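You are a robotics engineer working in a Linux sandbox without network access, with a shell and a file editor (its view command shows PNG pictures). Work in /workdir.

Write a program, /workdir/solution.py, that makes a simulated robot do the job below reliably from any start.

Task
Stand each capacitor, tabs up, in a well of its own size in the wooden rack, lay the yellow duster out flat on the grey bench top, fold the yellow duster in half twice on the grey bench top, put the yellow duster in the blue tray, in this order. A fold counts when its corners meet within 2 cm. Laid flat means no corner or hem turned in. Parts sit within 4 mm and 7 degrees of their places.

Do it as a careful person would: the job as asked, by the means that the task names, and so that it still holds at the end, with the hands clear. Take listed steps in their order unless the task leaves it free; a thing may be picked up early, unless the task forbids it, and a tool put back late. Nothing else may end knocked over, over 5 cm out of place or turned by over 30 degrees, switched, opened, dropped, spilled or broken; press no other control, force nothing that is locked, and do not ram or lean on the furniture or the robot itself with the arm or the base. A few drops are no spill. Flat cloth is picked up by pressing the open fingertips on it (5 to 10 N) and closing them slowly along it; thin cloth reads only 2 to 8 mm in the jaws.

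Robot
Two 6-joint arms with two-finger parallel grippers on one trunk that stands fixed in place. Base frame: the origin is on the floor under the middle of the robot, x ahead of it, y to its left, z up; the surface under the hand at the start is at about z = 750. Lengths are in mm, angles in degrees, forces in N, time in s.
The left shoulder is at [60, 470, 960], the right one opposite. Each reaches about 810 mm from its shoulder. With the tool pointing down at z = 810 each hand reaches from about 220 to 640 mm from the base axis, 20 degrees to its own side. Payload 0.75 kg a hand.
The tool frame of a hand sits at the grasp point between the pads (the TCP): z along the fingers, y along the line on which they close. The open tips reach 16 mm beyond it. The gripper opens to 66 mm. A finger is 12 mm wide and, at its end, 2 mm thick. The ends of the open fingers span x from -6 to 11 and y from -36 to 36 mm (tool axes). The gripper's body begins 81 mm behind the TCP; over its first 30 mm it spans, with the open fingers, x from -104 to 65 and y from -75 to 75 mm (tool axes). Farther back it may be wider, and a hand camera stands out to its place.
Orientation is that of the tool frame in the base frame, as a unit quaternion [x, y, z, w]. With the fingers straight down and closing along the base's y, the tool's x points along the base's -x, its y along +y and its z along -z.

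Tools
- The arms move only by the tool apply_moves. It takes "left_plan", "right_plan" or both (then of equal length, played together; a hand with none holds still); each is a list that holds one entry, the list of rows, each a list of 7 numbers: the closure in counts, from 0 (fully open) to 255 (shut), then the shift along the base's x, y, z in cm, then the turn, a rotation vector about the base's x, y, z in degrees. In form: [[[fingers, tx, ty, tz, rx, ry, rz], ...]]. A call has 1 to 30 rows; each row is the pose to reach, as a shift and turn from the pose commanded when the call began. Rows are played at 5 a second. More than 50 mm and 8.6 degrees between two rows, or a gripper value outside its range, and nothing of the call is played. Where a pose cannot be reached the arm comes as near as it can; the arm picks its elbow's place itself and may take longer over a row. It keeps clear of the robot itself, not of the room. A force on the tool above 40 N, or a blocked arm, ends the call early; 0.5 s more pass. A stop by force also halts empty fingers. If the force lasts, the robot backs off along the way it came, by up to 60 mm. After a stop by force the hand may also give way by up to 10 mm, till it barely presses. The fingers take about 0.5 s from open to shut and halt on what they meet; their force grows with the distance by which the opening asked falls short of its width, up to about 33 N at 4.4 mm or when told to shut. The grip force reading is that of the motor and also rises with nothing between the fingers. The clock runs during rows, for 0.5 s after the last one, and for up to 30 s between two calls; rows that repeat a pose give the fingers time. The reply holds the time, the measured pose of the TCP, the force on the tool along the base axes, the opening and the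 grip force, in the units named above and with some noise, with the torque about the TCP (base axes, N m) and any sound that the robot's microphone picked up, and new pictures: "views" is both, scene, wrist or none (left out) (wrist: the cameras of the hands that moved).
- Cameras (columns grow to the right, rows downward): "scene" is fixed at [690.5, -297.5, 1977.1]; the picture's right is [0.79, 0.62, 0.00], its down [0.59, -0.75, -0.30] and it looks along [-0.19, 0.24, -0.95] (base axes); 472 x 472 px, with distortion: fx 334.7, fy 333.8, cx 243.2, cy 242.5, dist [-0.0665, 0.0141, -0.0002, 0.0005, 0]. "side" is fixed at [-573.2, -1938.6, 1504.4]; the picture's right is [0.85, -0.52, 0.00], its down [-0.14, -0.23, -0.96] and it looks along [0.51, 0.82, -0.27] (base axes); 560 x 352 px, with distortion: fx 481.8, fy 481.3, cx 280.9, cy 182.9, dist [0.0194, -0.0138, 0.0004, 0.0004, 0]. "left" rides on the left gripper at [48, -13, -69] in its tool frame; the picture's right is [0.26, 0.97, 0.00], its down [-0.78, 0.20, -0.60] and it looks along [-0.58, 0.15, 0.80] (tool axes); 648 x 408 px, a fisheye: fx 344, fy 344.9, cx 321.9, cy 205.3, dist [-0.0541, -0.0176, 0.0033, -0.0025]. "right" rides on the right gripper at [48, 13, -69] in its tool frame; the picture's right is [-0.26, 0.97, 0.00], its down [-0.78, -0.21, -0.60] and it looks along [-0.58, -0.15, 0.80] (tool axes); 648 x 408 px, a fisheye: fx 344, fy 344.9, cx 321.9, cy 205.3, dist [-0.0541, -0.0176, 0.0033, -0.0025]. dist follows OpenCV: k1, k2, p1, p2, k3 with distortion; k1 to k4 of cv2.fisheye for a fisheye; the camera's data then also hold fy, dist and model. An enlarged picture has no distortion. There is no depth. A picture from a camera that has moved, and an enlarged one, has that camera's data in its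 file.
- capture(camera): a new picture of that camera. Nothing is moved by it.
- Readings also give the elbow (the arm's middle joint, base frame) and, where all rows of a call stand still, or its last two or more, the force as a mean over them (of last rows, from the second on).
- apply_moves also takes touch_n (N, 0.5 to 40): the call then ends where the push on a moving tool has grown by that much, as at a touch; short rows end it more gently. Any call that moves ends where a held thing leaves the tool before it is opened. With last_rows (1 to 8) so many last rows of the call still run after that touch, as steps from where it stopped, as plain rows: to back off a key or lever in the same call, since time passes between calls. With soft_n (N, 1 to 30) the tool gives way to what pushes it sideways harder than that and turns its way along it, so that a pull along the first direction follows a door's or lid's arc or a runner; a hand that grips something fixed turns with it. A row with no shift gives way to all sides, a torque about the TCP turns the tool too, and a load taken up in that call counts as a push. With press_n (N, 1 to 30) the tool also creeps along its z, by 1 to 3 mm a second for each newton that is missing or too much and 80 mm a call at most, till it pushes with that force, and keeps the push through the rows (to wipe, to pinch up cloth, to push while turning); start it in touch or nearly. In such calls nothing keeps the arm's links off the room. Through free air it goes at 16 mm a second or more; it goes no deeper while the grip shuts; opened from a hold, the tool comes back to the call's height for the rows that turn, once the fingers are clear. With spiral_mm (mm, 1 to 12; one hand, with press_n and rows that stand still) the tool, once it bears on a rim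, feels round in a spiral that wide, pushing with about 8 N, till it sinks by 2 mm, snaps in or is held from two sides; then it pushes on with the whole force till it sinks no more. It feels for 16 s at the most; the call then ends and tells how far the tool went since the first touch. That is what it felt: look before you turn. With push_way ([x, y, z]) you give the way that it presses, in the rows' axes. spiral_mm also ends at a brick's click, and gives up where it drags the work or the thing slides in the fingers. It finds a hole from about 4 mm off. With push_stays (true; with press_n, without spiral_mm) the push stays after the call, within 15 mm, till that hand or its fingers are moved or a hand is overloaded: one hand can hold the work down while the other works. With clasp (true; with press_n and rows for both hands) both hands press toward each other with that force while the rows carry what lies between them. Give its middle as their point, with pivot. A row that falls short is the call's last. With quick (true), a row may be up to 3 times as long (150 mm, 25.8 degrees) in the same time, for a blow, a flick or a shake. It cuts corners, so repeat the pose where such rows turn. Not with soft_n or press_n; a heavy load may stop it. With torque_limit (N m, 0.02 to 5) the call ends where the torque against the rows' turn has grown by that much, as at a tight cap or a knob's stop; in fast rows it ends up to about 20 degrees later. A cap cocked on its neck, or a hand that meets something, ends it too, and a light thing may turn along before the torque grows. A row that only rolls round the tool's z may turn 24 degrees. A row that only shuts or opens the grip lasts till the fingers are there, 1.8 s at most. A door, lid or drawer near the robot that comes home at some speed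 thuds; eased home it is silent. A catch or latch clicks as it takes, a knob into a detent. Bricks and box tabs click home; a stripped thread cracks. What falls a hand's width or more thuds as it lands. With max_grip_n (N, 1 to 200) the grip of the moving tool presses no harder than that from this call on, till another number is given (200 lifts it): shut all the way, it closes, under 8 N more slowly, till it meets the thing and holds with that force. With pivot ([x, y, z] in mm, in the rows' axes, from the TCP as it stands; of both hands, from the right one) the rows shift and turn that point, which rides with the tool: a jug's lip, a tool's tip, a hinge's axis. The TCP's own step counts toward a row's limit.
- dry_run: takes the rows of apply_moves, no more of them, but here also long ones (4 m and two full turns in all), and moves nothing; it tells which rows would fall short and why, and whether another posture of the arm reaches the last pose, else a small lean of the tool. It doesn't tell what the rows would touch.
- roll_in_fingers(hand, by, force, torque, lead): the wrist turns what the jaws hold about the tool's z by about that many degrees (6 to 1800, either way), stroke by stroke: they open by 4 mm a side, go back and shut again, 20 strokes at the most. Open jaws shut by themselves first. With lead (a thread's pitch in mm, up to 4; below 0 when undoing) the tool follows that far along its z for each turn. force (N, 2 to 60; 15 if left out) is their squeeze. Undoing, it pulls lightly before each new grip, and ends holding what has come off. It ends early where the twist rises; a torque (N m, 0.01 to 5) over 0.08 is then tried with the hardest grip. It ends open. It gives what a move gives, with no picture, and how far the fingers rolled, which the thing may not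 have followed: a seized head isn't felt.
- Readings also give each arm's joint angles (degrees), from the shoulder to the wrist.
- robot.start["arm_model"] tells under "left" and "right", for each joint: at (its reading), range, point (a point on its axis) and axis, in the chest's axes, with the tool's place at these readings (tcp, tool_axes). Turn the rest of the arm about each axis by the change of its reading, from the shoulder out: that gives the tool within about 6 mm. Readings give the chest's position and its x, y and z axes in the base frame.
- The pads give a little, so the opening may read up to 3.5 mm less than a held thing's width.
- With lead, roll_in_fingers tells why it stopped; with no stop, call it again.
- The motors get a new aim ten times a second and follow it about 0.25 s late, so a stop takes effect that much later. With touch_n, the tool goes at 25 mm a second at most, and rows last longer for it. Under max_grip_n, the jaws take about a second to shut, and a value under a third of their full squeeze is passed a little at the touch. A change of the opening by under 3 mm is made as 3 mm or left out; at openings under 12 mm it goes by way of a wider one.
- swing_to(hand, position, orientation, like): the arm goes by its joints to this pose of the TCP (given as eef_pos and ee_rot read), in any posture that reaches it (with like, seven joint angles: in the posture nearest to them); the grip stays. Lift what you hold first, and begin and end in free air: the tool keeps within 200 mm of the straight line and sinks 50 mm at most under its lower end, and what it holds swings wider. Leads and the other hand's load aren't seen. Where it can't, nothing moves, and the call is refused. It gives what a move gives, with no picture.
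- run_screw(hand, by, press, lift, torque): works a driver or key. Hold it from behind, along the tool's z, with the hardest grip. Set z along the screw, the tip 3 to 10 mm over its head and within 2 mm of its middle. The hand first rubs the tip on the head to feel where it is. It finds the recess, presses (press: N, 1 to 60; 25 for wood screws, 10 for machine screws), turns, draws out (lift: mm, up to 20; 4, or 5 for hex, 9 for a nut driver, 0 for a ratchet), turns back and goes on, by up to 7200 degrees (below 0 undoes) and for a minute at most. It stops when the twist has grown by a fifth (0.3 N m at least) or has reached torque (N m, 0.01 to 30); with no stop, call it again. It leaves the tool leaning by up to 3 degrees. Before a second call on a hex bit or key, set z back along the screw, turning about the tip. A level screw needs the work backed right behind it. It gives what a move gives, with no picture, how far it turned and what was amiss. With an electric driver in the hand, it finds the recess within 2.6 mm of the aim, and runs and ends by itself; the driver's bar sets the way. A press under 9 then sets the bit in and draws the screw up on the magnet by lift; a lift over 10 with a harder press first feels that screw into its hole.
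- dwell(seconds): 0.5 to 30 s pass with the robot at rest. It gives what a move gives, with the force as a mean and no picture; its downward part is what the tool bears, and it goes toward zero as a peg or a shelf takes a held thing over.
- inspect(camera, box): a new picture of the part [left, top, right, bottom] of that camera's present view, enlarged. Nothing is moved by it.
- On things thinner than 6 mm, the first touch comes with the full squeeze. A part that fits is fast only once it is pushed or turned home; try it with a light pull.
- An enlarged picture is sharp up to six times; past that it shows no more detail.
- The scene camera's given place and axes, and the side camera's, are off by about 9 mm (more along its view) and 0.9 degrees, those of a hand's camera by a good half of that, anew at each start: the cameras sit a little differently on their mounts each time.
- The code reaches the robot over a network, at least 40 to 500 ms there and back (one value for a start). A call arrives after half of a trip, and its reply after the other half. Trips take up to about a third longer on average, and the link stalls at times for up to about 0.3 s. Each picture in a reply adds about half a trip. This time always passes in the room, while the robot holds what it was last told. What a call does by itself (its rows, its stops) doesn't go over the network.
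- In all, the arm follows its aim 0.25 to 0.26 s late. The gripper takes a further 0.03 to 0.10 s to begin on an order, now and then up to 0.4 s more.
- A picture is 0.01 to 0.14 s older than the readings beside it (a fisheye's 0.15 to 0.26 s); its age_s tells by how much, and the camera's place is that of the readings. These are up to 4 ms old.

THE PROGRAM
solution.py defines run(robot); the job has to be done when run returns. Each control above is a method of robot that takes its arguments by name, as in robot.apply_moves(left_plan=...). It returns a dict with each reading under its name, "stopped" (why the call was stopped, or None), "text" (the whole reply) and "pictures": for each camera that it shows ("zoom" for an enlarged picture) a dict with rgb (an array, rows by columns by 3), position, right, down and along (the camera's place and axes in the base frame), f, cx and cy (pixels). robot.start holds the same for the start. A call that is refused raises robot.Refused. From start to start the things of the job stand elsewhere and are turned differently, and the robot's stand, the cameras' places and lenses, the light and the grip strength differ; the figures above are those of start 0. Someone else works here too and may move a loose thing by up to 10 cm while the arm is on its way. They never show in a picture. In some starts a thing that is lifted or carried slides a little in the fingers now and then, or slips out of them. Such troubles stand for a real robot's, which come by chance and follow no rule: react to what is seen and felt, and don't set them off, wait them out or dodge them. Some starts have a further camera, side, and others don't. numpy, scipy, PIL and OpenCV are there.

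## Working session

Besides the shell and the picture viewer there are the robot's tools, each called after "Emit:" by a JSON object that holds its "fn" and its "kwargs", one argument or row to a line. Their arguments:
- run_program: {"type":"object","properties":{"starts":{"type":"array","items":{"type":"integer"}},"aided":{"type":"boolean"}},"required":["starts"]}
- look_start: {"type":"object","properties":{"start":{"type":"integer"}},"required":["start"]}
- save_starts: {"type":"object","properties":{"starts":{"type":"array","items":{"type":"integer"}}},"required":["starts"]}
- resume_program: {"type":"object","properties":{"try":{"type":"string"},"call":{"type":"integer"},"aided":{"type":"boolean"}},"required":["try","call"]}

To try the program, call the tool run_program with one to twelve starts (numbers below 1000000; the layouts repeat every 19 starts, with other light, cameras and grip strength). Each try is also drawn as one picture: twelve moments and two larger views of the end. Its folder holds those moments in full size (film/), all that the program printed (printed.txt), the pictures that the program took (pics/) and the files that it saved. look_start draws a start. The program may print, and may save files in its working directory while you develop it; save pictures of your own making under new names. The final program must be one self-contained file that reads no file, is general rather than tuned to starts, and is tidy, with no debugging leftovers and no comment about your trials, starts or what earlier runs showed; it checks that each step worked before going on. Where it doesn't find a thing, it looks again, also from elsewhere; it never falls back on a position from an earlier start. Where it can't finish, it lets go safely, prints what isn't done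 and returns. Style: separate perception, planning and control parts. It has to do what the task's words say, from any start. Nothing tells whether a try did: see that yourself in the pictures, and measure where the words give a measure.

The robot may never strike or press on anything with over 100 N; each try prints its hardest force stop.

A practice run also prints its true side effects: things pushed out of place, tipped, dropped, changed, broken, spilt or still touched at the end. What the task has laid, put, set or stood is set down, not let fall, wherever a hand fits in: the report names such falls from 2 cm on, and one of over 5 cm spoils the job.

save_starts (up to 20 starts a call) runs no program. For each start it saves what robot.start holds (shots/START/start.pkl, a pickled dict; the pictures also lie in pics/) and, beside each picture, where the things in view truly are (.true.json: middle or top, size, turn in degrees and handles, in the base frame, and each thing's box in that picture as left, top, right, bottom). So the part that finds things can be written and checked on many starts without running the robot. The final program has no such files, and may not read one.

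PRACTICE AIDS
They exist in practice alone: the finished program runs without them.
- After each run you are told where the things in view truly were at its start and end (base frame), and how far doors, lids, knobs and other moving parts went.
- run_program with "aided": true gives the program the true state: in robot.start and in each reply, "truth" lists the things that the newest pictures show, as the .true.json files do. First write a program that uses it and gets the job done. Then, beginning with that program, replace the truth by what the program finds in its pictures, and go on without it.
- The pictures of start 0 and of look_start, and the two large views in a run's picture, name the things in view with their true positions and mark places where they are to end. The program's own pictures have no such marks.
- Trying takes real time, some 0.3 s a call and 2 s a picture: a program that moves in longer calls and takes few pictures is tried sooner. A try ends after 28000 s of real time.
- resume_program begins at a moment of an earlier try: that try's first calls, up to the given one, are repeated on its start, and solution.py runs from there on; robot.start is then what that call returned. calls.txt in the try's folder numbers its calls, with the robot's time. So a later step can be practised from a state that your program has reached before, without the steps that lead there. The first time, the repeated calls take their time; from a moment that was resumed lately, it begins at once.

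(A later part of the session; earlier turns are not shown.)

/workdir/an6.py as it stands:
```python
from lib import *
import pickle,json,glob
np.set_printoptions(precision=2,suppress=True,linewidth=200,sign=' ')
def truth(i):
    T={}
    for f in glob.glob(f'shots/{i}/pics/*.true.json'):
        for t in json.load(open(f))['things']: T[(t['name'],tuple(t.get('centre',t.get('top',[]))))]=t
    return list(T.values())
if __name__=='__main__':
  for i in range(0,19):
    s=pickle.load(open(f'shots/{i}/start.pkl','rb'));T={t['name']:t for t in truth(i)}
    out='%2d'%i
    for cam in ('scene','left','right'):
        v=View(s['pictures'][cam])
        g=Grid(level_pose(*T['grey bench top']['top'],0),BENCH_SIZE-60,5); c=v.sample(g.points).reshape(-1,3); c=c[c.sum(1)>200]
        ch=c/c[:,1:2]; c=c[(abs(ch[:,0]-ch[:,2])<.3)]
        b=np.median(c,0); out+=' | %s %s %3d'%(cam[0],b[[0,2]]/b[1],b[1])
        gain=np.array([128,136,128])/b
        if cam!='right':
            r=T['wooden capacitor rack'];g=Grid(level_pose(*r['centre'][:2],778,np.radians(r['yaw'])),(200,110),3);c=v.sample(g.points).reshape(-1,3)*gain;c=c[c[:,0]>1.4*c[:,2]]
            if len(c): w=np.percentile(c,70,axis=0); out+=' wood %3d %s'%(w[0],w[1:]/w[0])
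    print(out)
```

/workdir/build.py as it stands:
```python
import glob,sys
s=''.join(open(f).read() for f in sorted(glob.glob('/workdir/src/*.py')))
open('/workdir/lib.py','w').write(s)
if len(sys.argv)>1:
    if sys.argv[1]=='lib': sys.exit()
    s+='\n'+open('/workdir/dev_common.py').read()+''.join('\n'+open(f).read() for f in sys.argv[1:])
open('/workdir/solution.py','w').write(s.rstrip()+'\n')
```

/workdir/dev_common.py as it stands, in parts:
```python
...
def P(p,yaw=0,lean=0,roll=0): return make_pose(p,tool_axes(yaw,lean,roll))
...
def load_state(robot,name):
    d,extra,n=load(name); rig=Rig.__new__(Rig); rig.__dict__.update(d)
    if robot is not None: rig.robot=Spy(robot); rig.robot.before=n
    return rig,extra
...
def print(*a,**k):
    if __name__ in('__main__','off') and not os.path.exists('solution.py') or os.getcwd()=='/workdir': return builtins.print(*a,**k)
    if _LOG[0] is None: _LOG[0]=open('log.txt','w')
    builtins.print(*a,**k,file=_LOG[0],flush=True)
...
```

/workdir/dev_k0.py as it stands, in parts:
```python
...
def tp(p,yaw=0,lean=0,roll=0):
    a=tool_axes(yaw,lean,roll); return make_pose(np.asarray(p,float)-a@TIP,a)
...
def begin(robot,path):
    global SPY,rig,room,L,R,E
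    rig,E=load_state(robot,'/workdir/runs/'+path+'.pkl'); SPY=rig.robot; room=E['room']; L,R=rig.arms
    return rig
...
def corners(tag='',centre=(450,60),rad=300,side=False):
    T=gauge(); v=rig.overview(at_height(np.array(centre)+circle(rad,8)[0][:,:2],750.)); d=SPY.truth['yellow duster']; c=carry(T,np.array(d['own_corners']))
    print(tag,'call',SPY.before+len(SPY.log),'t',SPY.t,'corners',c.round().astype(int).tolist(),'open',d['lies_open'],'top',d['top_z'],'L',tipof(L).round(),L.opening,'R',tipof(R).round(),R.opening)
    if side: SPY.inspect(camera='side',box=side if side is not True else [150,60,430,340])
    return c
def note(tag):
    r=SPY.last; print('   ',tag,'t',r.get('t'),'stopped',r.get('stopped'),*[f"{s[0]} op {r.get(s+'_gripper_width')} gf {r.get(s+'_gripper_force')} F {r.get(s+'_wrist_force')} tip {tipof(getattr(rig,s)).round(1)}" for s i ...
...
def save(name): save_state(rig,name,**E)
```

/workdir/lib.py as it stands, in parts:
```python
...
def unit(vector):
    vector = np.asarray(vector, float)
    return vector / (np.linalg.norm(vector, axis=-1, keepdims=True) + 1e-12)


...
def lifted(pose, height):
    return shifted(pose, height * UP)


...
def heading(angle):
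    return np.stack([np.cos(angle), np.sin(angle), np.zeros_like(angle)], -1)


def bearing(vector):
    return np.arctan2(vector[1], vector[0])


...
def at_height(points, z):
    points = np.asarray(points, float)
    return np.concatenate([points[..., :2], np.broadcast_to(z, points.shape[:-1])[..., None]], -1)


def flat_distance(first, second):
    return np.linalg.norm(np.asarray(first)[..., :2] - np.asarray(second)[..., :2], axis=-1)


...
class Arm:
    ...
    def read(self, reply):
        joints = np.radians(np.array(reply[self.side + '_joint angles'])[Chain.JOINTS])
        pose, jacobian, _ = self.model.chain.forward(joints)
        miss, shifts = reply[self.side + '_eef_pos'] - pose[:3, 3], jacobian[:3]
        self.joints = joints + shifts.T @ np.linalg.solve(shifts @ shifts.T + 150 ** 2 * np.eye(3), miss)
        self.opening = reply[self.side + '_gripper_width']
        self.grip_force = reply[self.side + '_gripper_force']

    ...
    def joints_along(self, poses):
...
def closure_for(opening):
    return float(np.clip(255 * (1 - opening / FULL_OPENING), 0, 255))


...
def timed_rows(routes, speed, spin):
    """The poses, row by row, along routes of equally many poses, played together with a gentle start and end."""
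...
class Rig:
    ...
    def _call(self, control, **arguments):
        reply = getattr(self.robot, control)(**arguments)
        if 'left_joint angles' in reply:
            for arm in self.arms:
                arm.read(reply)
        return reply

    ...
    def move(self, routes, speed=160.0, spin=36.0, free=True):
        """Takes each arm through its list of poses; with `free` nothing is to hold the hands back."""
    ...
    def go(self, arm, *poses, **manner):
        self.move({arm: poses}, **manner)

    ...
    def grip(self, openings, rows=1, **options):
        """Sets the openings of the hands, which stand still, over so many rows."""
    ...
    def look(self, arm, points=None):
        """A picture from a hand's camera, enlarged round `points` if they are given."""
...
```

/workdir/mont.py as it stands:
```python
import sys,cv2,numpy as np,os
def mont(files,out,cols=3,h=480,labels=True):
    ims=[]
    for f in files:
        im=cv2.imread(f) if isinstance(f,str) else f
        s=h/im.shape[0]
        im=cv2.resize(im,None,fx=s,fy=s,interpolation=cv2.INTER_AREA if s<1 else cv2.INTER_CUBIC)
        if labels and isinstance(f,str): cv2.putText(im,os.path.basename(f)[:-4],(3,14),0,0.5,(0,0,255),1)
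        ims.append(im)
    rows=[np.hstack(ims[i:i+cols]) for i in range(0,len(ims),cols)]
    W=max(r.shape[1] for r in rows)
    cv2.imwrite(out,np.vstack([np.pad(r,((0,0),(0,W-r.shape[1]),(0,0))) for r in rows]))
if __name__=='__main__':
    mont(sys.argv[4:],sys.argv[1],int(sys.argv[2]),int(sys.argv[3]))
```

Emit:
{"fn": "resume_program", "kwargs": {
  "try": "runs/012_start13",
  "call": 267,
  "aided": true
}}

```text
start 13: the program ran to its end; ended at 494 s after 37 calls; force stops 0; side effects: duster is still touched; picture: runs/014_start13/film.png
truly, at the start (base frame, mm): wooden capacitor rack middle [621.0, 366.0, 764.0], turned -72.0 degrees; blue capacitor middle [427.0, 353.0, 782.0], turned -123.0 degrees; blue capacitor middle [353.0, 551.0, 782.0], turned -109.0 degrees; white capacitor middle [352.0, 221.0, 785.0], turned -55.0 degrees; white capacitor middle [349.0, 462.0, 785.0], turned -62.0 degrees; silver capacitor middle [417.0, 456.0, 789.0], turned -81.0 degrees; silver capacitor middle [478.0, 445.0, 789.0], turned -80.0 degrees; black capacitor middle [476.0, 505.0, 793.0], turned -93.0 degrees; black capacitor middle [310.0, 282.0, 793.0], turned -96.0 degrees; yellow duster middle [431.0, 66.0, 768.0], its own corners [[517.0, 90.0, 751.0], [569.0, 37.0, 763.0], [298.0, 75.0, 752.0], [399.0, 164.0, 751.0]], 26% lying open; grey bench top top [600.0, 115.0, 750.0], turned 90.0 degrees; duster tray top [450.0, -250.0, 754.0], turned -90.0 degrees; blue tray middle [450.0, -250.0, 765.0], turned -90.0 degrees
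truly, at the end (base frame, mm): wooden capacitor rack middle [622.0, 366.0, 764.0], turned -72.0 degrees; blue capacitor middle [630.0, 461.0, 790.0], turned -113.0 degrees; blue capacitor middle [575.0, 443.0, 790.0], turned -139.0 degrees; white capacitor middle [592.0, 392.0, 793.0], turned -25.0 degrees; white capacitor middle [647.0, 409.0, 793.0], turned -52.0 degrees; silver capacitor middle [608.0, 337.0, 797.0], turned -89.0 degrees; silver capacitor middle [664.0, 354.0, 797.0], turned -111.0 degrees; black capacitor middle [682.0, 296.0, 801.0], turned -73.0 degrees; black capacitor middle [627.0, 278.0, 801.0], turned -117.0 degrees; yellow duster middle [333.0, 266.0, 761.0], its own corners [[445.0, 332.0, 751.0], [312.0, 306.0, 791.0], [353.0, 200.0, 752.0], [272.0, 74.0, 751.0]], 37% lying open; grey bench top top [600.0, 115.0, 750.0], turned 90.0 degrees; duster tray top [450.0, -250.0, 754.0], turned -90.0 degrees; blue tray middle [450.0, -250.0, 765.0], turned -90.0 degrees; wire brush middle [380.0, -750.0, 770.0], turned 160.0 degrees; steel motor plate middle [120.0, -750.0, 753.0], turned 90.0 degrees
```

```bash
cd /workdir; cat runs/014_start13/log.txt; cat > sheet.py <<'E'
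import sys,glob
from mont import mont
# sheet.py run cols h [pattern] [from] [to]
a=sys.argv; fs=sorted(glob.glob(f'runs/{a[1]}/pics/*.png'),key=lambda f:int(f.split('/')[-1].split('_')[0]))
if len(a)>4: fs=[f for f in fs if any(p in f.split('/')[-1] for p in a[4].split(','))]
if len(a)>5: fs=fs[int(a[5]):int(a[6]) if len(a)>6 else None]
print([f.split('/')[-1][:-4] for f in fs]); mont(fs,'v/a.png',int(a[2]),int(a[3]))
E
python3 sheet.py 014_start13 4 400 zoom
```

```text
gauge [ 1.84 -3.68  0.    0.    0.   -0.03]
start call 269 t 434.7 corners [[519, 86, 751], [571, 33, 763], [300, 71, 752], [401, 160, 751]] open 0.26 top 810.0 L [  257.   500.  1021.] 65.9 R [ 279. -439. 1004.] 65.9
    pressed t 445.8 stopped None l op 40.0 gf 0.1 F [-2.4, 2.0, 1.9] tip [ 555.3   36.1  754. ] r op 65.9 gf 0.1 F [0.3, -0.2, -0.7] tip [ 278.6 -438.8 1004.5]
    closed t 454.0 stopped None l op 1.6 gf 7.8 F [-2.2, 2.6, -0.1] tip [ 554.8   36.5  754.1] r op 65.9 gf 0.1 F [-0.3, -0.4, 0.5] tip [ 278.6 -438.8 1004.5]
    hung t 459.1 stopped None l op 1.6 gf 8.0 F [1.3, -1.8, 0.6] tip [ 379.1  -60.7 1241. ] r op 65.9 gf 0.0 F [-0.5, -0.1, -0.1] tip [ 278.6 -438.8 1004.5]
hung call 279 t 459.1 corners [[358, -109, 980], [376, -51, 1264], [417, -36, 889], [317, 31, 789]] open 0.15 top 1264.0 L [ 379.  -61. 1241.] 1.6 R [ 279. -439. 1005.] 65.9
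trail call 282 t 464.1 corners [[359, 222, 754], [351, 233, 1045], [350, 149, 751], [310, -28, 751]] open 0.28 top 1045.0 L [  351.   230.  1019.] 1.6 R [ 279. -439. 1005.] 65.9
STATE trail call 283 t 464.1 real 60
    pressed t 474.4 stopped None l op 1.6 gf 7.6 F [0.5, -1.9, -0.1] tip [  350.7   230.6  1018.5] r op 35.9 gf 0.1 F [0.1, -0.2, 4.2] tip [314.5  -7.5 753.1]
    closed t 477.1 stopped None l op 1.6 gf 7.8 F [0.8, -1.5, -0.2] tip [  350.7   230.6  1018.5] r op 0.0 gf 18.9 F [-0.6, 0.1, 0.3] tip [314.1  -7.3 753. ]
    both t 480.5 stopped None l op 1.6 gf 7.9 F [-1.3, -1.6, -2.4] tip [  328.3   271.2  1017. ] r op 0.0 gf 19.3 F [0.4, -1.0, -2.2] tip [ 330.6 -100.6 1019.9]
slack call 293 t 480.5 corners [[355, 270, 757], [331, 272, 1045], [349, 169, 751], [292, 6, 751]] open 0.3 top 1045.0 L [  328.   271.  1017.] 1.6 R [ 331. -101. 1020.] 0.0
    both t 482.5 stopped None l op 1.6 gf 7.8 F [1.8, -0.6, -0.4] tip [  331.4   299.9  1018.4] r op 0.0 gf 19.3 F [3.7, 4.9, 1.7] tip [ 330.7 -129.2 1019.4]
taut call 296 t 482.5 corners [[347, 304, 757], [334, 301, 1046], [348, 196, 751], [281, 43, 751]] open 0.3 top 1046.0 L [  331.   300.  1018.] 1.6 R [ 331. -129. 1019.] 0.0
STATE diag call 297 t 482.5 real 98
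laid call 299 t 488.0 corners [[447, 328, 751], [314, 302, 791], [355, 196, 752], [274, 70, 751]] open 0.37 top 802.0 L [ 302.  310.  767.] 1.6 R [ 298. -116.  765.] 0.0
STATE laid call 300 t 488.0 real 113
released call 303 t 493.7 corners [[447, 328, 751], [314, 302, 791], [355, 196, 752], [274, 70, 751]] open 0.37 top 802.0 L [ 302.  310.  767.] 1.6 R [ 278. -440. 1004.] 30.0
STATE released call 304 t 493.7 real 127
['310_zoom', '321_zoom', '322_zoom', '324_zoom', '325_zoom', '335_zoom', '336_zoom', '338_zoom', '339_zoom', '342_zoom', '343_zoom', '346_zoom', '347_zoom']
```

View /workdir/v/a.png

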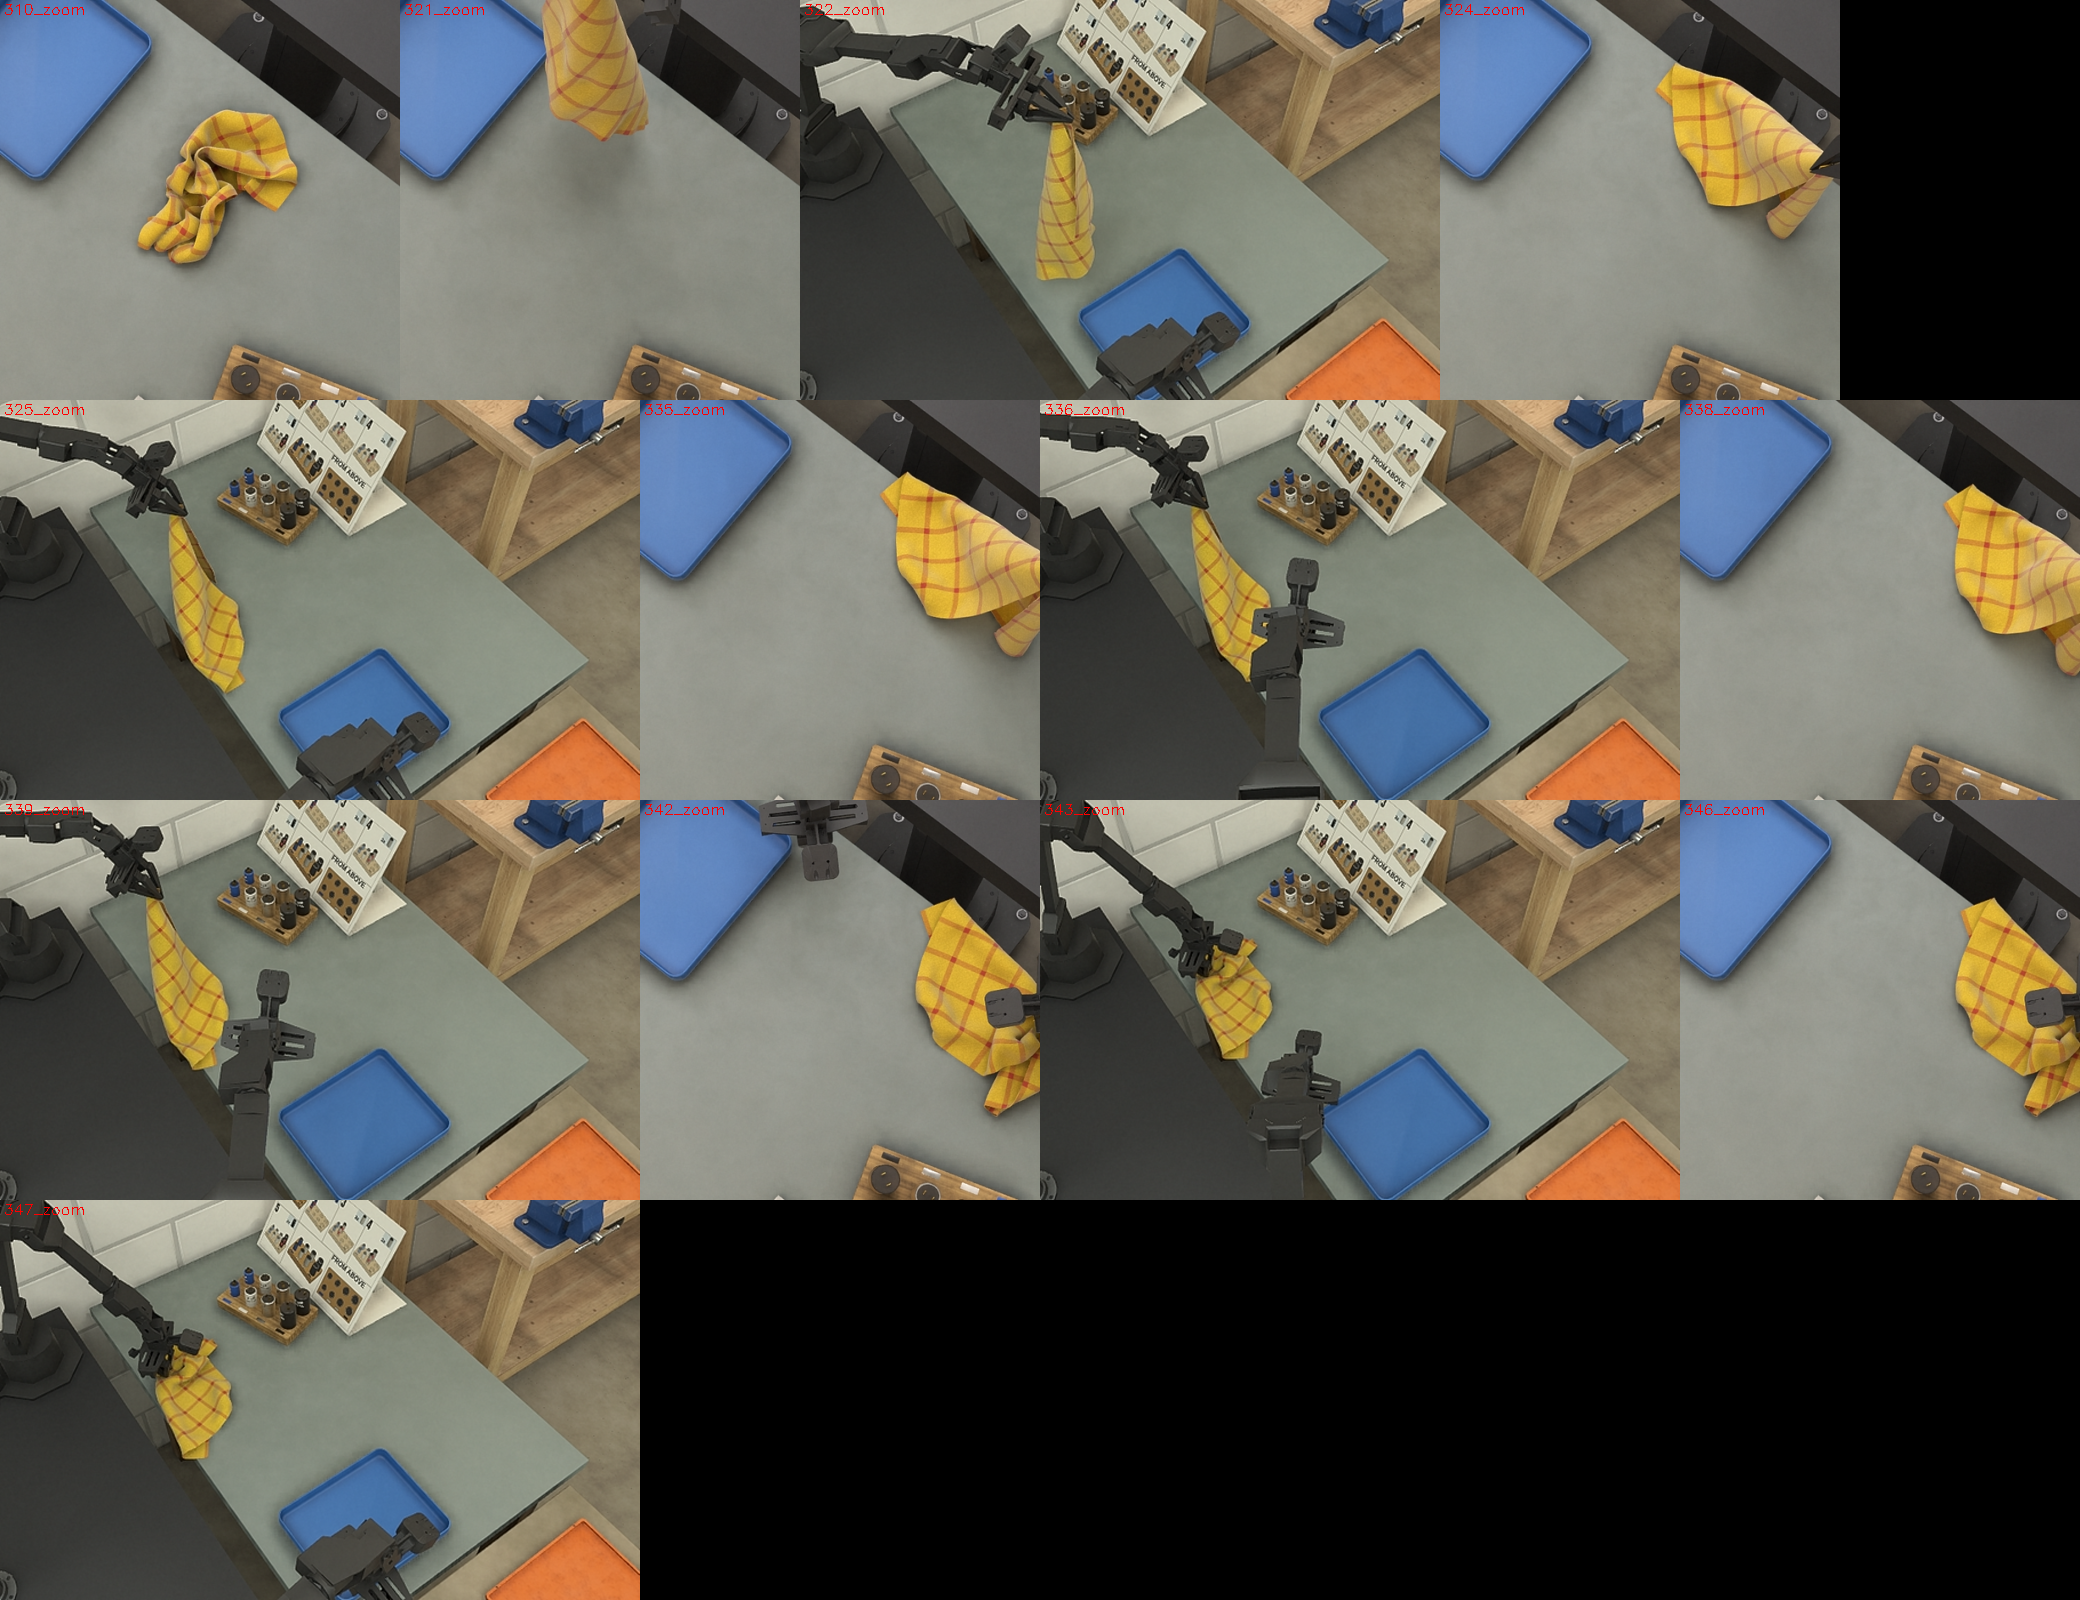

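```bash
cd /workdir && python3 sheet.py 014_start13 3 408 left,right; sed -n 268,300p runs/014_start13/calls.txt | cut -c1-100
```

```text
['313_left', '316_left', '318_left', '328_right', '331_right', '333_right']
268 434.9 s capture
269 435.2 s inspect
270 438.8 s apply_moves
271 441.9 s apply_moves
272 442.0 s capture
273 444.1 s apply_moves
274 445.8 s apply_moves
275 446.0 s capture
276 454.0 s apply_moves
277 454.1 s capture
278 459.1 s apply_moves
279 459.2 s inspect
280 459.5 s inspect
281 464.1 s apply_moves
282 464.3 s inspect
283 464.5 s inspect
284 467.7 s apply_moves
285 470.4 s apply_moves
286 470.6 s capture
287 472.5 s apply_moves
288 474.4 s apply_moves
289 474.6 s capture
290 477.1 s apply_moves
291 477.2 s capture
292 480.5 s apply_moves
293 480.6 s inspect
294 480.9 s inspect
295 482.5 s apply_moves
296 482.6 s inspect
297 482.9 s inspect
298 488.0 s apply_moves
299 488.2 s inspect
300 488.5 s inspect
```

View /workdir/v/a.png

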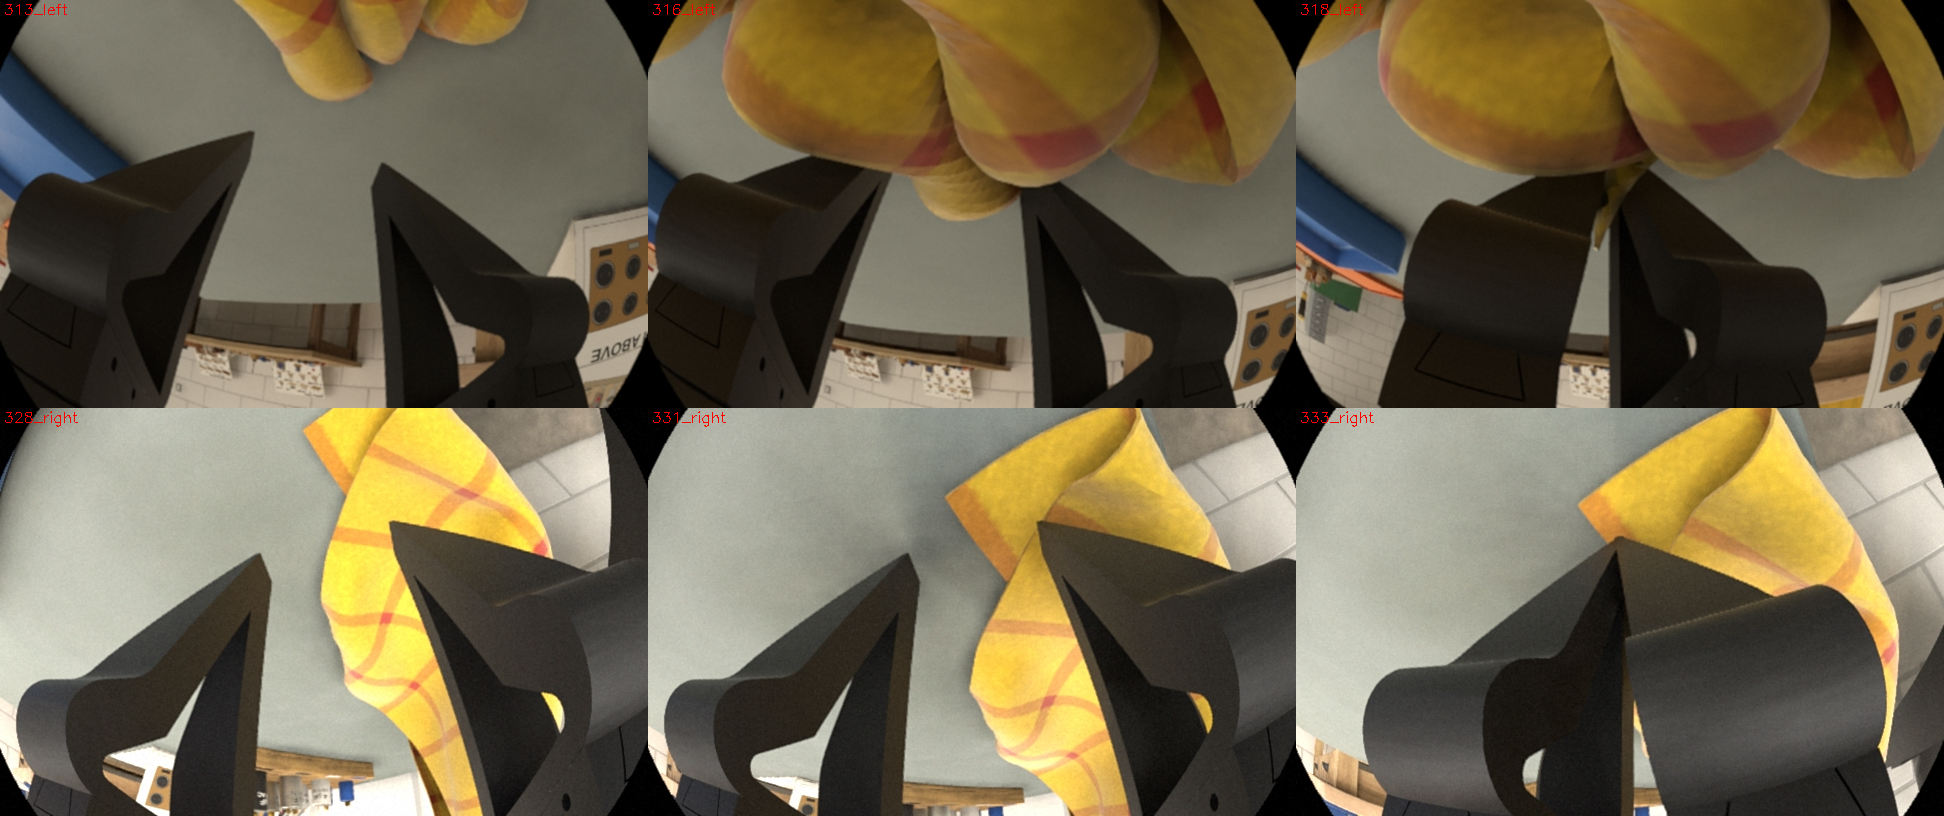

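```bash
cd /workdir
cat >> dev_k0.py <<'E'
def rel(arms,rows,**o):
    """raw rows relative to the command: rows=[(closure,dx,dy,dz mm)]"""
    r=rig._call('apply_moves',**{a.side+'_plan':[[[float(c),x/10,y/10,z/10,0,0,0] for c,x,y,z in rows]] for a in arms},**o)
    for a in arms: a.command=None; a.closure=rows[-1][0]
    return r
def ppinch(spec,opening=36,press=7,rows=5,look=True,hover=60):
    for a in spec: a.closure=closure_for(opening)
    at=lambda z:{a:[tp(at_height(np.asarray(s[0],float)[:2],750+z+5*np.sin(np.radians(abs(s[2])))),*s[1:])] for a,s in spec.items()}
    rig.move(at(hover)); rig.move(at(10),speed=100); rig.move(at(1),speed=30,free=False); note('touch')
    c0=closure_for(opening)
    rel(spec,[(c0,0,0,0)]*5,press_n=press,push_way=[0,0,-1]); note('pressed')
    if look: [rig.look(a) for a in spec]
    rel(spec,[(c,0,0,0) for c in np.linspace(c0,255,rows+1)[1:]],press_n=press,push_way=[0,0,-1]); note('closed')
    if SPY.last['stopped']: print(SPY.last['text'])
    if look: [rig.look(a) for a in spec]
    rel(spec,[(255,0,0,12),(255,0,0,25)]); note('lifted')
E
cat > dev_k2.py <<'E'
def run(robot):
    begin(robot,'014_start13/trail')
    R.closure=0.
    rig.move({L:[tp((370,120,1200),-50,65),tp((380,50,1320),-52,80)],R:[tp((280,-250,980),30,25),tp((270,-130,880),58,60)]})
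    SPY.dwell(seconds=1)
    c=corners('hung',side=True); rig.look(R)
    way=heading(np.radians(58.))
    g=c[3]+(0,0,16)
    rig.go(R,P(g-70*way,58,75)); rig.look(R)
    rig.go(R,P(g,58,75),speed=60); rig.look(R)
    rig.grip({R:0},rows=1); note('closed'); rig.look(R)
    rig.move({L:[tp((400,200,1220),-50,65),tp((400,260,1050),-50,40)],R:[tp((400,-60,950),55,60),tp((400,-130,1050),50,40)]}); note('both')
    c=corners('slack',side=True)
    rig.move({L:[tp((470,300,1020),-45,30)],R:[tp((470,-135,1020),45,30)]}); note('both')
    c=corners('taut',side=True)
    rig.move({L:[tp((440,305,970),-45,25),tp((360,310,860),-45,15),tp((290,315,775),-45,5)],R:[tp((440,-125,970),45,25),tp((360,-120,860),45,15),tp((290,-115,775),45,5)]},speed=120)
    c=corners('laid',side=True)
    rig.grip({L:30}); rig.go(L,lifted(L.pose,120),P((330,200,950),-40,10))
    c=corners('released',side=True); save('released')
    k=0 if flat_distance(c[0],c[3])<flat_distance(c[2],c[3]) else 2
    b=unit(unit(c[1]-c[k])+unit(c[3]-c[k])); g=c[k]+28*b; print('aim',k,g,np.degrees(bearing(-b)))
    ppinch({L:(g,np.degrees(bearing(-b)),20)},30,7)
    c=corners('pinched',side=True)
    rig.move({L:[tp((450,60,900),-20,25),tp((480,140,1160),-25,55)],R:[tp((380,-115,900),30,25),tp((480,-100,1160),25,55)]}); note('both')
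    c=corners('edge',side=True); save('edge')
E
python3 build.py dev_k0.py dev_k2.py
```

```text
(no output)
```

Emit:
{"fn": "resume_program", "kwargs": {
  "try": "runs/014_start13",
  "call": 283,
  "aided": true
}}

```text
start 13: the program crashed; ended at 465 s after 0 calls; force stops 0; side effects: duster is still touched; picture: runs/015_start13/film.png
truly, at the start (base frame, mm): wooden capacitor rack middle [621.0, 366.0, 764.0], turned -72.0 degrees; blue capacitor middle [427.0, 353.0, 782.0], turned -123.0 degrees; blue capacitor middle [353.0, 551.0, 782.0], turned -109.0 degrees; white capacitor middle [352.0, 221.0, 785.0], turned -55.0 degrees; white capacitor middle [349.0, 462.0, 785.0], turned -62.0 degrees; silver capacitor middle [417.0, 456.0, 789.0], turned -81.0 degrees; silver capacitor middle [478.0, 445.0, 789.0], turned -80.0 degrees; black capacitor middle [476.0, 505.0, 793.0], turned -93.0 degrees; black capacitor middle [310.0, 282.0, 793.0], turned -96.0 degrees; yellow duster middle [431.0, 66.0, 768.0], its own corners [[517.0, 90.0, 751.0], [569.0, 37.0, 763.0], [298.0, 75.0, 752.0], [399.0, 164.0, 751.0]], 26% lying open; grey bench top top [600.0, 115.0, 750.0], turned 90.0 degrees; duster tray top [450.0, -250.0, 754.0], turned -90.0 degrees; blue tray middle [450.0, -250.0, 765.0], turned -90.0 degrees
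truly, at the end (base frame, mm): wooden capacitor rack middle [622.0, 366.0, 764.0], turned -72.0 degrees; blue capacitor middle [630.0, 461.0, 790.0], turned -113.0 degrees; blue capacitor middle [575.0, 443.0, 790.0], turned -139.0 degrees; white capacitor middle [592.0, 392.0, 793.0], turned -25.0 degrees; white capacitor middle [647.0, 409.0, 793.0], turned -52.0 degrees; silver capacitor middle [608.0, 337.0, 797.0], turned -89.0 degrees; silver capacitor middle [664.0, 354.0, 797.0], turned -111.0 degrees; black capacitor middle [682.0, 296.0, 801.0], turned -73.0 degrees; black capacitor middle [627.0, 278.0, 801.0], turned -117.0 degrees; yellow duster middle [311.0, 163.0, 827.0], its own corners [[393.0, 238.0, 758.0], [349.0, 237.0, 1045.0], [348.0, 153.0, 751.0], [308.0, -24.0, 751.0]], 28% lying open; grey bench top top [600.0, 115.0, 750.0], turned 90.0 degrees; duster tray top [450.0, -250.0, 754.0], turned -90.0 degrees; blue tray middle [450.0, -250.0, 765.0], turned -90.0 degrees; wire brush middle [380.0, -750.0, 770.0], turned 160.0 degrees; steel motor plate middle [120.0, -750.0, 753.0], turned 90.0 degrees
Traceback (most recent call last):
  File "solution.py", line 1794, in run
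    rig.move({L:[tp((370,120,1200),-50,65),tp((380,50,1320),-52,80)],R:[tp((280,-250,980),30,25),tp((270,-130,880),58,60)]})
    ~~~~~~~~^^^^^^^^^^^^^^^^^^^^^^^^^^^^^^^^^^^^^^^^^^^^^^^^^^^^^^^^^^^^^^^^^^^^^^^^^^^^^^^^^^^^^^^^^^^^^^^^^^^^^^^^^^^^^^^^
  File "solution.py", line 1335, in move
    tracks = [arm.joints_along(poses) for arm, poses in zip(arms, timed)]
              ~~~~~~~~~~~~~~~~^^^^^^^
  File "solution.py", line 1230, in joints_along
    raise Trouble(f'the {self.side} arm does not reach {np.round(pose[:3, 3])}')
<run_path>.Trouble: the right arm does not reach [ 264. -150.  898.]
```

```bash
cd /workdir; cat runs/015_start13/log.txt; tail -5 runs/015_start13/printed.txt; python3 sheet.py 015_start13 5 330
```

```text
    tracks = [arm.joints_along(poses) for arm, poses in zip(arms, timed)]
              ~~~~~~~~~~~~~~~~^^^^^^^
  File "solution.py", line 1230, in joints_along
    raise Trouble(f'the {self.side} arm does not reach {np.round(pose[:3, 3])}')
<run_path>.Trouble: the right arm does not reach [ 264. -150.  898.]
['327_zoom']cat: runs/015_start13/log.txt: No such file or directory
```

View /workdir/v/a.png

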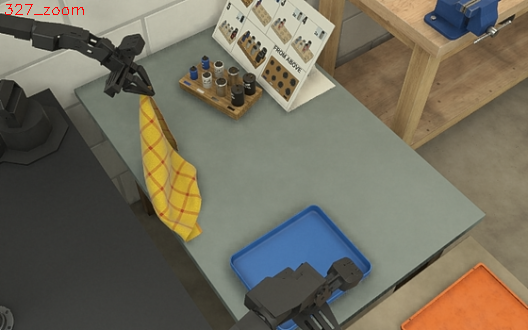

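```bash
cd /workdir && cat > an27.py <<'E'
from off import *
exec(open('dev_k0.py').read())
rig,E=load_state(None,'runs/014_start13/trail.pkl'); L,R=rig.arms; room=E['room']
def chk(arm,*poses):
    t=timed_rows([[arm.pose]+list(poses)],160,36)[0]
    try:
        tr=arm.joints_along(t); arm.joints=tr[-1]; print(arm.side,'end',np.degrees(tr[-1]).round(),'minpitch',np.degrees(np.abs(tr[:,4]).min()).round(),'minelbow',np.degrees(tr[:,2].min()).round(),'maxstep',np.degrees(np.abs(np.diff(tr,axis=0)).max()).round())
    except Trouble as e: print(e)
if __name__=='__main__':
    chk(L,tp((350,120,1200),-60,65),tp((350,20,1325),-70,85))
    chk(R,tp((330,-280,980),70,35),P((350,-170,870),90,70))
    chk(R,P((350,-70,875),90,88)); chk(R,P((350,20,875),90,88))
    chk(R,tp((380,-60,950),85,70),tp((400,-130,1050),70,40))
    chk(R,tp((350,-40,1200),60,65),tp((350,-20,1325),70,85))
    chk(L,tp((350,250,1150),-70,55),P((350,170,870),-90,70))
    chk(L,P((350,70,875),-90,88)); chk(L,P((350,-20,875),-90,88))
E
python3 an27.py
```

```text
left end [ 50.  -3.  77.  43.  31. -46.] minpitch 31.0 minelbow 77.0 maxstep 5.0
right end [  21.   24.  130.  102.   62. -154.] minpitch 46.0 minelbow 123.0 maxstep 17.0
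right end [  34.   38.  119.  124.   75. -162.] minpitch 64.0 minelbow 119.0 maxstep 6.0
right end [  44.   43.  105.  131.   65. -157.] minpitch 65.0 minelbow 105.0 maxstep 5.0
right end [ 35.   1.  97.  30.  51. -48.] minpitch 38.0 minelbow 97.0 maxstep 20.0
right end [ 48.  -4.  77.  49.  30. -46.] minpitch 29.0 minelbow 77.0 maxstep 9.0
left end [  22.   25.  129.   96.   63. -154.] minpitch 32.0 minelbow 80.0 maxstep 10.0
left end [  36.   39.  118.  118.   76. -162.] minpitch 65.0 minelbow 118.0 maxstep 6.0
left end [  46.   44.  104.  126.   67. -157.] minpitch 67.0 minelbow 104.0 maxstep 5.0
```

```bash
cd /workdir && cat > dev_k2.py <<'E'
def run(robot):
    begin(robot,'014_start13/trail')
    R.closure=0.
    rig.move({L:[tp((350,120,1200),-60,65),tp((350,20,1320),-70,85)],R:[tp((330,-280,980),70,35),P((350,-170,870),95,70)]})
    SPY.dwell(seconds=1)
    c=corners('hung',side=True); rig.look(R)
    way=heading(np.radians(95.))
    g=c[3]+(0,0,16)
    rig.go(R,P(g-90*way,95,88)); rig.look(R)
    rig.go(R,P(g,95,88),speed=60); rig.look(R)
    rig.grip({R:0},rows=1); note('closed'); rig.look(R)
    rig.move({L:[tp((400,200,1220),-60,65),tp((400,260,1050),-60,40)],R:[tp((380,-60,950),85,70),tp((400,-130,1050),60,40)]}); note('both')
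    c=corners('slack',side=True)
    rig.move({L:[tp((470,300,1020),-50,30)],R:[tp((470,-135,1020),50,30)]}); note('both')
    c=corners('taut',side=True)
    rig.move({L:[tp((440,305,970),-45,25),tp((360,310,860),-45,15),tp((290,315,775),-45,5)],R:[tp((440,-125,970),45,25),tp((360,-120,860),45,15),tp((290,-115,775),45,5)]},speed=120)
    c=corners('laid',side=True)
    rig.grip({L:30}); rig.go(L,lifted(L.pose,120),P((330,200,950),-40,10))
    c=corners('released',side=True); save('released')
    k=0 if flat_distance(c[0],c[3])<flat_distance(c[2],c[3]) else 2
    b=unit(unit(c[1]-c[k])+unit(c[3]-c[k])); g=c[k]+28*b; print('aim',k,g,np.degrees(bearing(-b)))
    ppinch({L:(g,np.degrees(bearing(-b)),20)},30,7)
    c=corners('pinched',side=True)
    rig.move({L:[tp((450,60,900),-20,25),tp((480,140,1160),-25,55)],R:[tp((380,-115,900),30,25),tp((480,-100,1160),25,55)]}); note('both')
    c=corners('edge',side=True); save('edge')
E
python3 build.py dev_k0.py dev_k2.py
```

```text
(no output)
```

Emit:
{"fn": "resume_program", "kwargs": {
  "try": "runs/014_start13",
  "call": 283,
  "aided": true
}}

```text
start 13: the program ran to its end; ended at 513 s after 38 calls; force stops 0; side effects: duster is still touched; picture: runs/016_start13/film.png
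truly, at the start (base frame, mm): wooden capacitor rack middle [621.0, 366.0, 764.0], turned -72.0 degrees; blue capacitor middle [427.0, 353.0, 782.0], turned -123.0 degrees; blue capacitor middle [353.0, 551.0, 782.0], turned -109.0 degrees; white capacitor middle [352.0, 221.0, 785.0], turned -55.0 degrees; white capacitor middle [349.0, 462.0, 785.0], turned -62.0 degrees; silver capacitor middle [417.0, 456.0, 789.0], turned -81.0 degrees; silver capacitor middle [478.0, 445.0, 789.0], turned -80.0 degrees; black capacitor middle [476.0, 505.0, 793.0], turned -93.0 degrees; black capacitor middle [310.0, 282.0, 793.0], turned -96.0 degrees; yellow duster middle [431.0, 66.0, 768.0], its own corners [[517.0, 90.0, 751.0], [569.0, 37.0, 763.0], [298.0, 75.0, 752.0], [399.0, 164.0, 751.0]], 26% lying open; grey bench top top [600.0, 115.0, 750.0], turned 90.0 degrees; duster tray top [450.0, -250.0, 754.0], turned -90.0 degrees; blue tray middle [450.0, -250.0, 765.0], turned -90.0 degrees
truly, at the end (base frame, mm): wooden capacitor rack middle [622.0, 366.0, 764.0], turned -72.0 degrees; blue capacitor middle [630.0, 461.0, 790.0], turned -113.0 degrees; blue capacitor middle [575.0, 443.0, 790.0], turned -139.0 degrees; white capacitor middle [592.0, 392.0, 793.0], turned -25.0 degrees; white capacitor middle [647.0, 409.0, 793.0], turned -52.0 degrees; silver capacitor middle [608.0, 337.0, 797.0], turned -89.0 degrees; silver capacitor middle [664.0, 354.0, 797.0], turned -111.0 degrees; black capacitor middle [682.0, 296.0, 801.0], turned -73.0 degrees; black capacitor middle [627.0, 278.0, 801.0], turned -117.0 degrees; yellow duster middle [461.0, 63.0, 1015.0], its own corners [[430.0, 28.0, 1042.0], [517.0, 125.0, 837.0], [460.0, -83.0, 886.0], [455.0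, -67.0, 1143.0]], 13% lying open; grey bench top top [600.0, 115.0, 750.0], turned 90.0 degrees; duster tray top [450.0, -250.0, 754.0], turned -90.0 degrees; blue tray middle [450.0, -250.0, 765.0], turned -90.0 degrees
```

```bash
cd /workdir; cat runs/016_start13/log.txt; tail -5 runs/016_start13/printed.txt; python3 sheet.py 016_start13 5 300 zoom,left,right 1
```

```text
hung call 286 t 471.1 corners [[320, 35, 1058], [347, 41, 1337], [375, -2, 961], [327, 93, 853]] open 0.15 top 1337.0 L [  352.    23.  1319.] 1.6 R [ 347. -158.  862.] 65.9
    closed t 479.0 stopped None l op 1.6 gf 7.3 F [-1.3, 0.8, -1.5] tip [  350.6    22.6  1320.8] r op 1.6 gf 32.8 F [2.9, 3.3, -0.2] tip [ 325.4  109.5  864.6]
    both t 483.0 stopped None l op 1.6 gf 7.7 F [3.8, -3.1, 1.9] tip [  401.4   258.1  1049.3] r op 1.6 gf 32.8 F [1.2, 0.7, 0.2] tip [ 399.  -129.9 1051.2]
slack call 296 t 483.0 corners [[445, 136, 827], [401, 263, 1076], [426, -76, 1036], [398, -134, 1043]] open 0.26 top 1076.0 L [  401.   258.  1049.] 1.6 R [ 399. -130. 1051.] 1.6
    both t 485.4 stopped None l op 1.6 gf 7.5 F [-3.2, 0.1, -3.2] tip [  468.    300.3  1019.9] r op 1.6 gf 32.6 F [0.0, 0.1, -1.2] tip [ 471.  -134.8 1019.5]
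taut call 299 t 485.4 corners [[539, 154, 824], [468, 304, 1047], [412, 39, 808], [469, -139, 1012]] open 0.29 top 1047.0 L [  468.   300.  1020.] 1.6 R [ 471. -135. 1020.] 1.6
laid call 302 t 489.8 corners [[481, 161, 751], [298, 312, 801], [374, 36, 751], [286, -120, 771]] open 0.48 top 802.0 L [ 290.  317.  774.] 1.6 R [ 290. -115.  776.] 1.6
released call 306 t 494.3 corners [[481, 164, 751], [250, 334, 780], [374, 36, 751], [286, -120, 771]] open 0.5 top 795.0 L [ 330.  199.  936.] 29.7 R [ 290. -115.  776.] 1.6
STATE released call 307 t 494.3 real 72
aim 2 [ 346.62   37.84  757.27] -3.5736688153736065
    touch t 501.0 stopped None l op 29.7 gf 0.2 F [-1.6, 4.9, 0.6] tip [ 348.8   39.5  754.7] r op 1.6 gf 33.5 F [0.4, 1.6, -0.2] tip [ 290.1 -114.3  776.1]
    pressed t 502.7 stopped None l op 30.0 gf 0.8 F [-5.5, 10.2, 11.6] tip [ 351.7   35.   755.1] r op 1.6 gf 33.4 F [-0.1, 1.1, -0.2] tip [ 290.  -114.2  776.1]
    closed t 505.6 stopped None l op 1.6 gf 33.7 F [-1.8, 4.6, 11.7] tip [ 352.9   32.7  755. ] r op 1.6 gf 33.0 F [0.3, 1.3, -0.7] tip [ 290.3 -114.2  776.3]
    lifted t 507.0 stopped None l op 1.6 gf 33.2 F [2.3, -4.3, -5.3] tip [ 348.    38.9  755.1] r op 1.6 gf 32.6 F [0.2, 1.4, 0.1] tip [ 290.3 -114.2  776.3]
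pinched call 316 t 507.0 corners [[482, 149, 751], [247, 316, 778], [378, 24, 751], [286, -120, 772]] open 0.51 top 789.0 L [ 348.   39.  755.] 1.6 R [ 290. -114.  776.] 1.6
    both t 512.5 stopped None l op 1.9 gf 32.8 F [-0.9, -24.9, -3.6] tip [  458.4   104.1  1156.1] r op 1.6 gf 32.9 F [-5.1, 17.4, -8.8] tip [ 457.2  -69.4 1152.1]
edge call 320 t 512.5 corners [[430, 24, 1042], [510, 103, 835], [447, -89, 886], [457, -71, 1143]] open 0.13 top 1174.0 L [  458.   104.  1156.] 1.9 R [ 457.  -69. 1152.] 1.6
STATE edge call 321 t 512.5 real 120
['331_zoom', '332_zoom', '333_right', '335_right', '337_right', '339_right', '341_zoom', '342_zoom', '344_zoom', '345_zoom', '348_zoom', '349_zoom', '352_zoom', '353_zoom', '358_left', '360_left', '362_zoom', '363_zoom', '366_zoom', '367_zoom']
```

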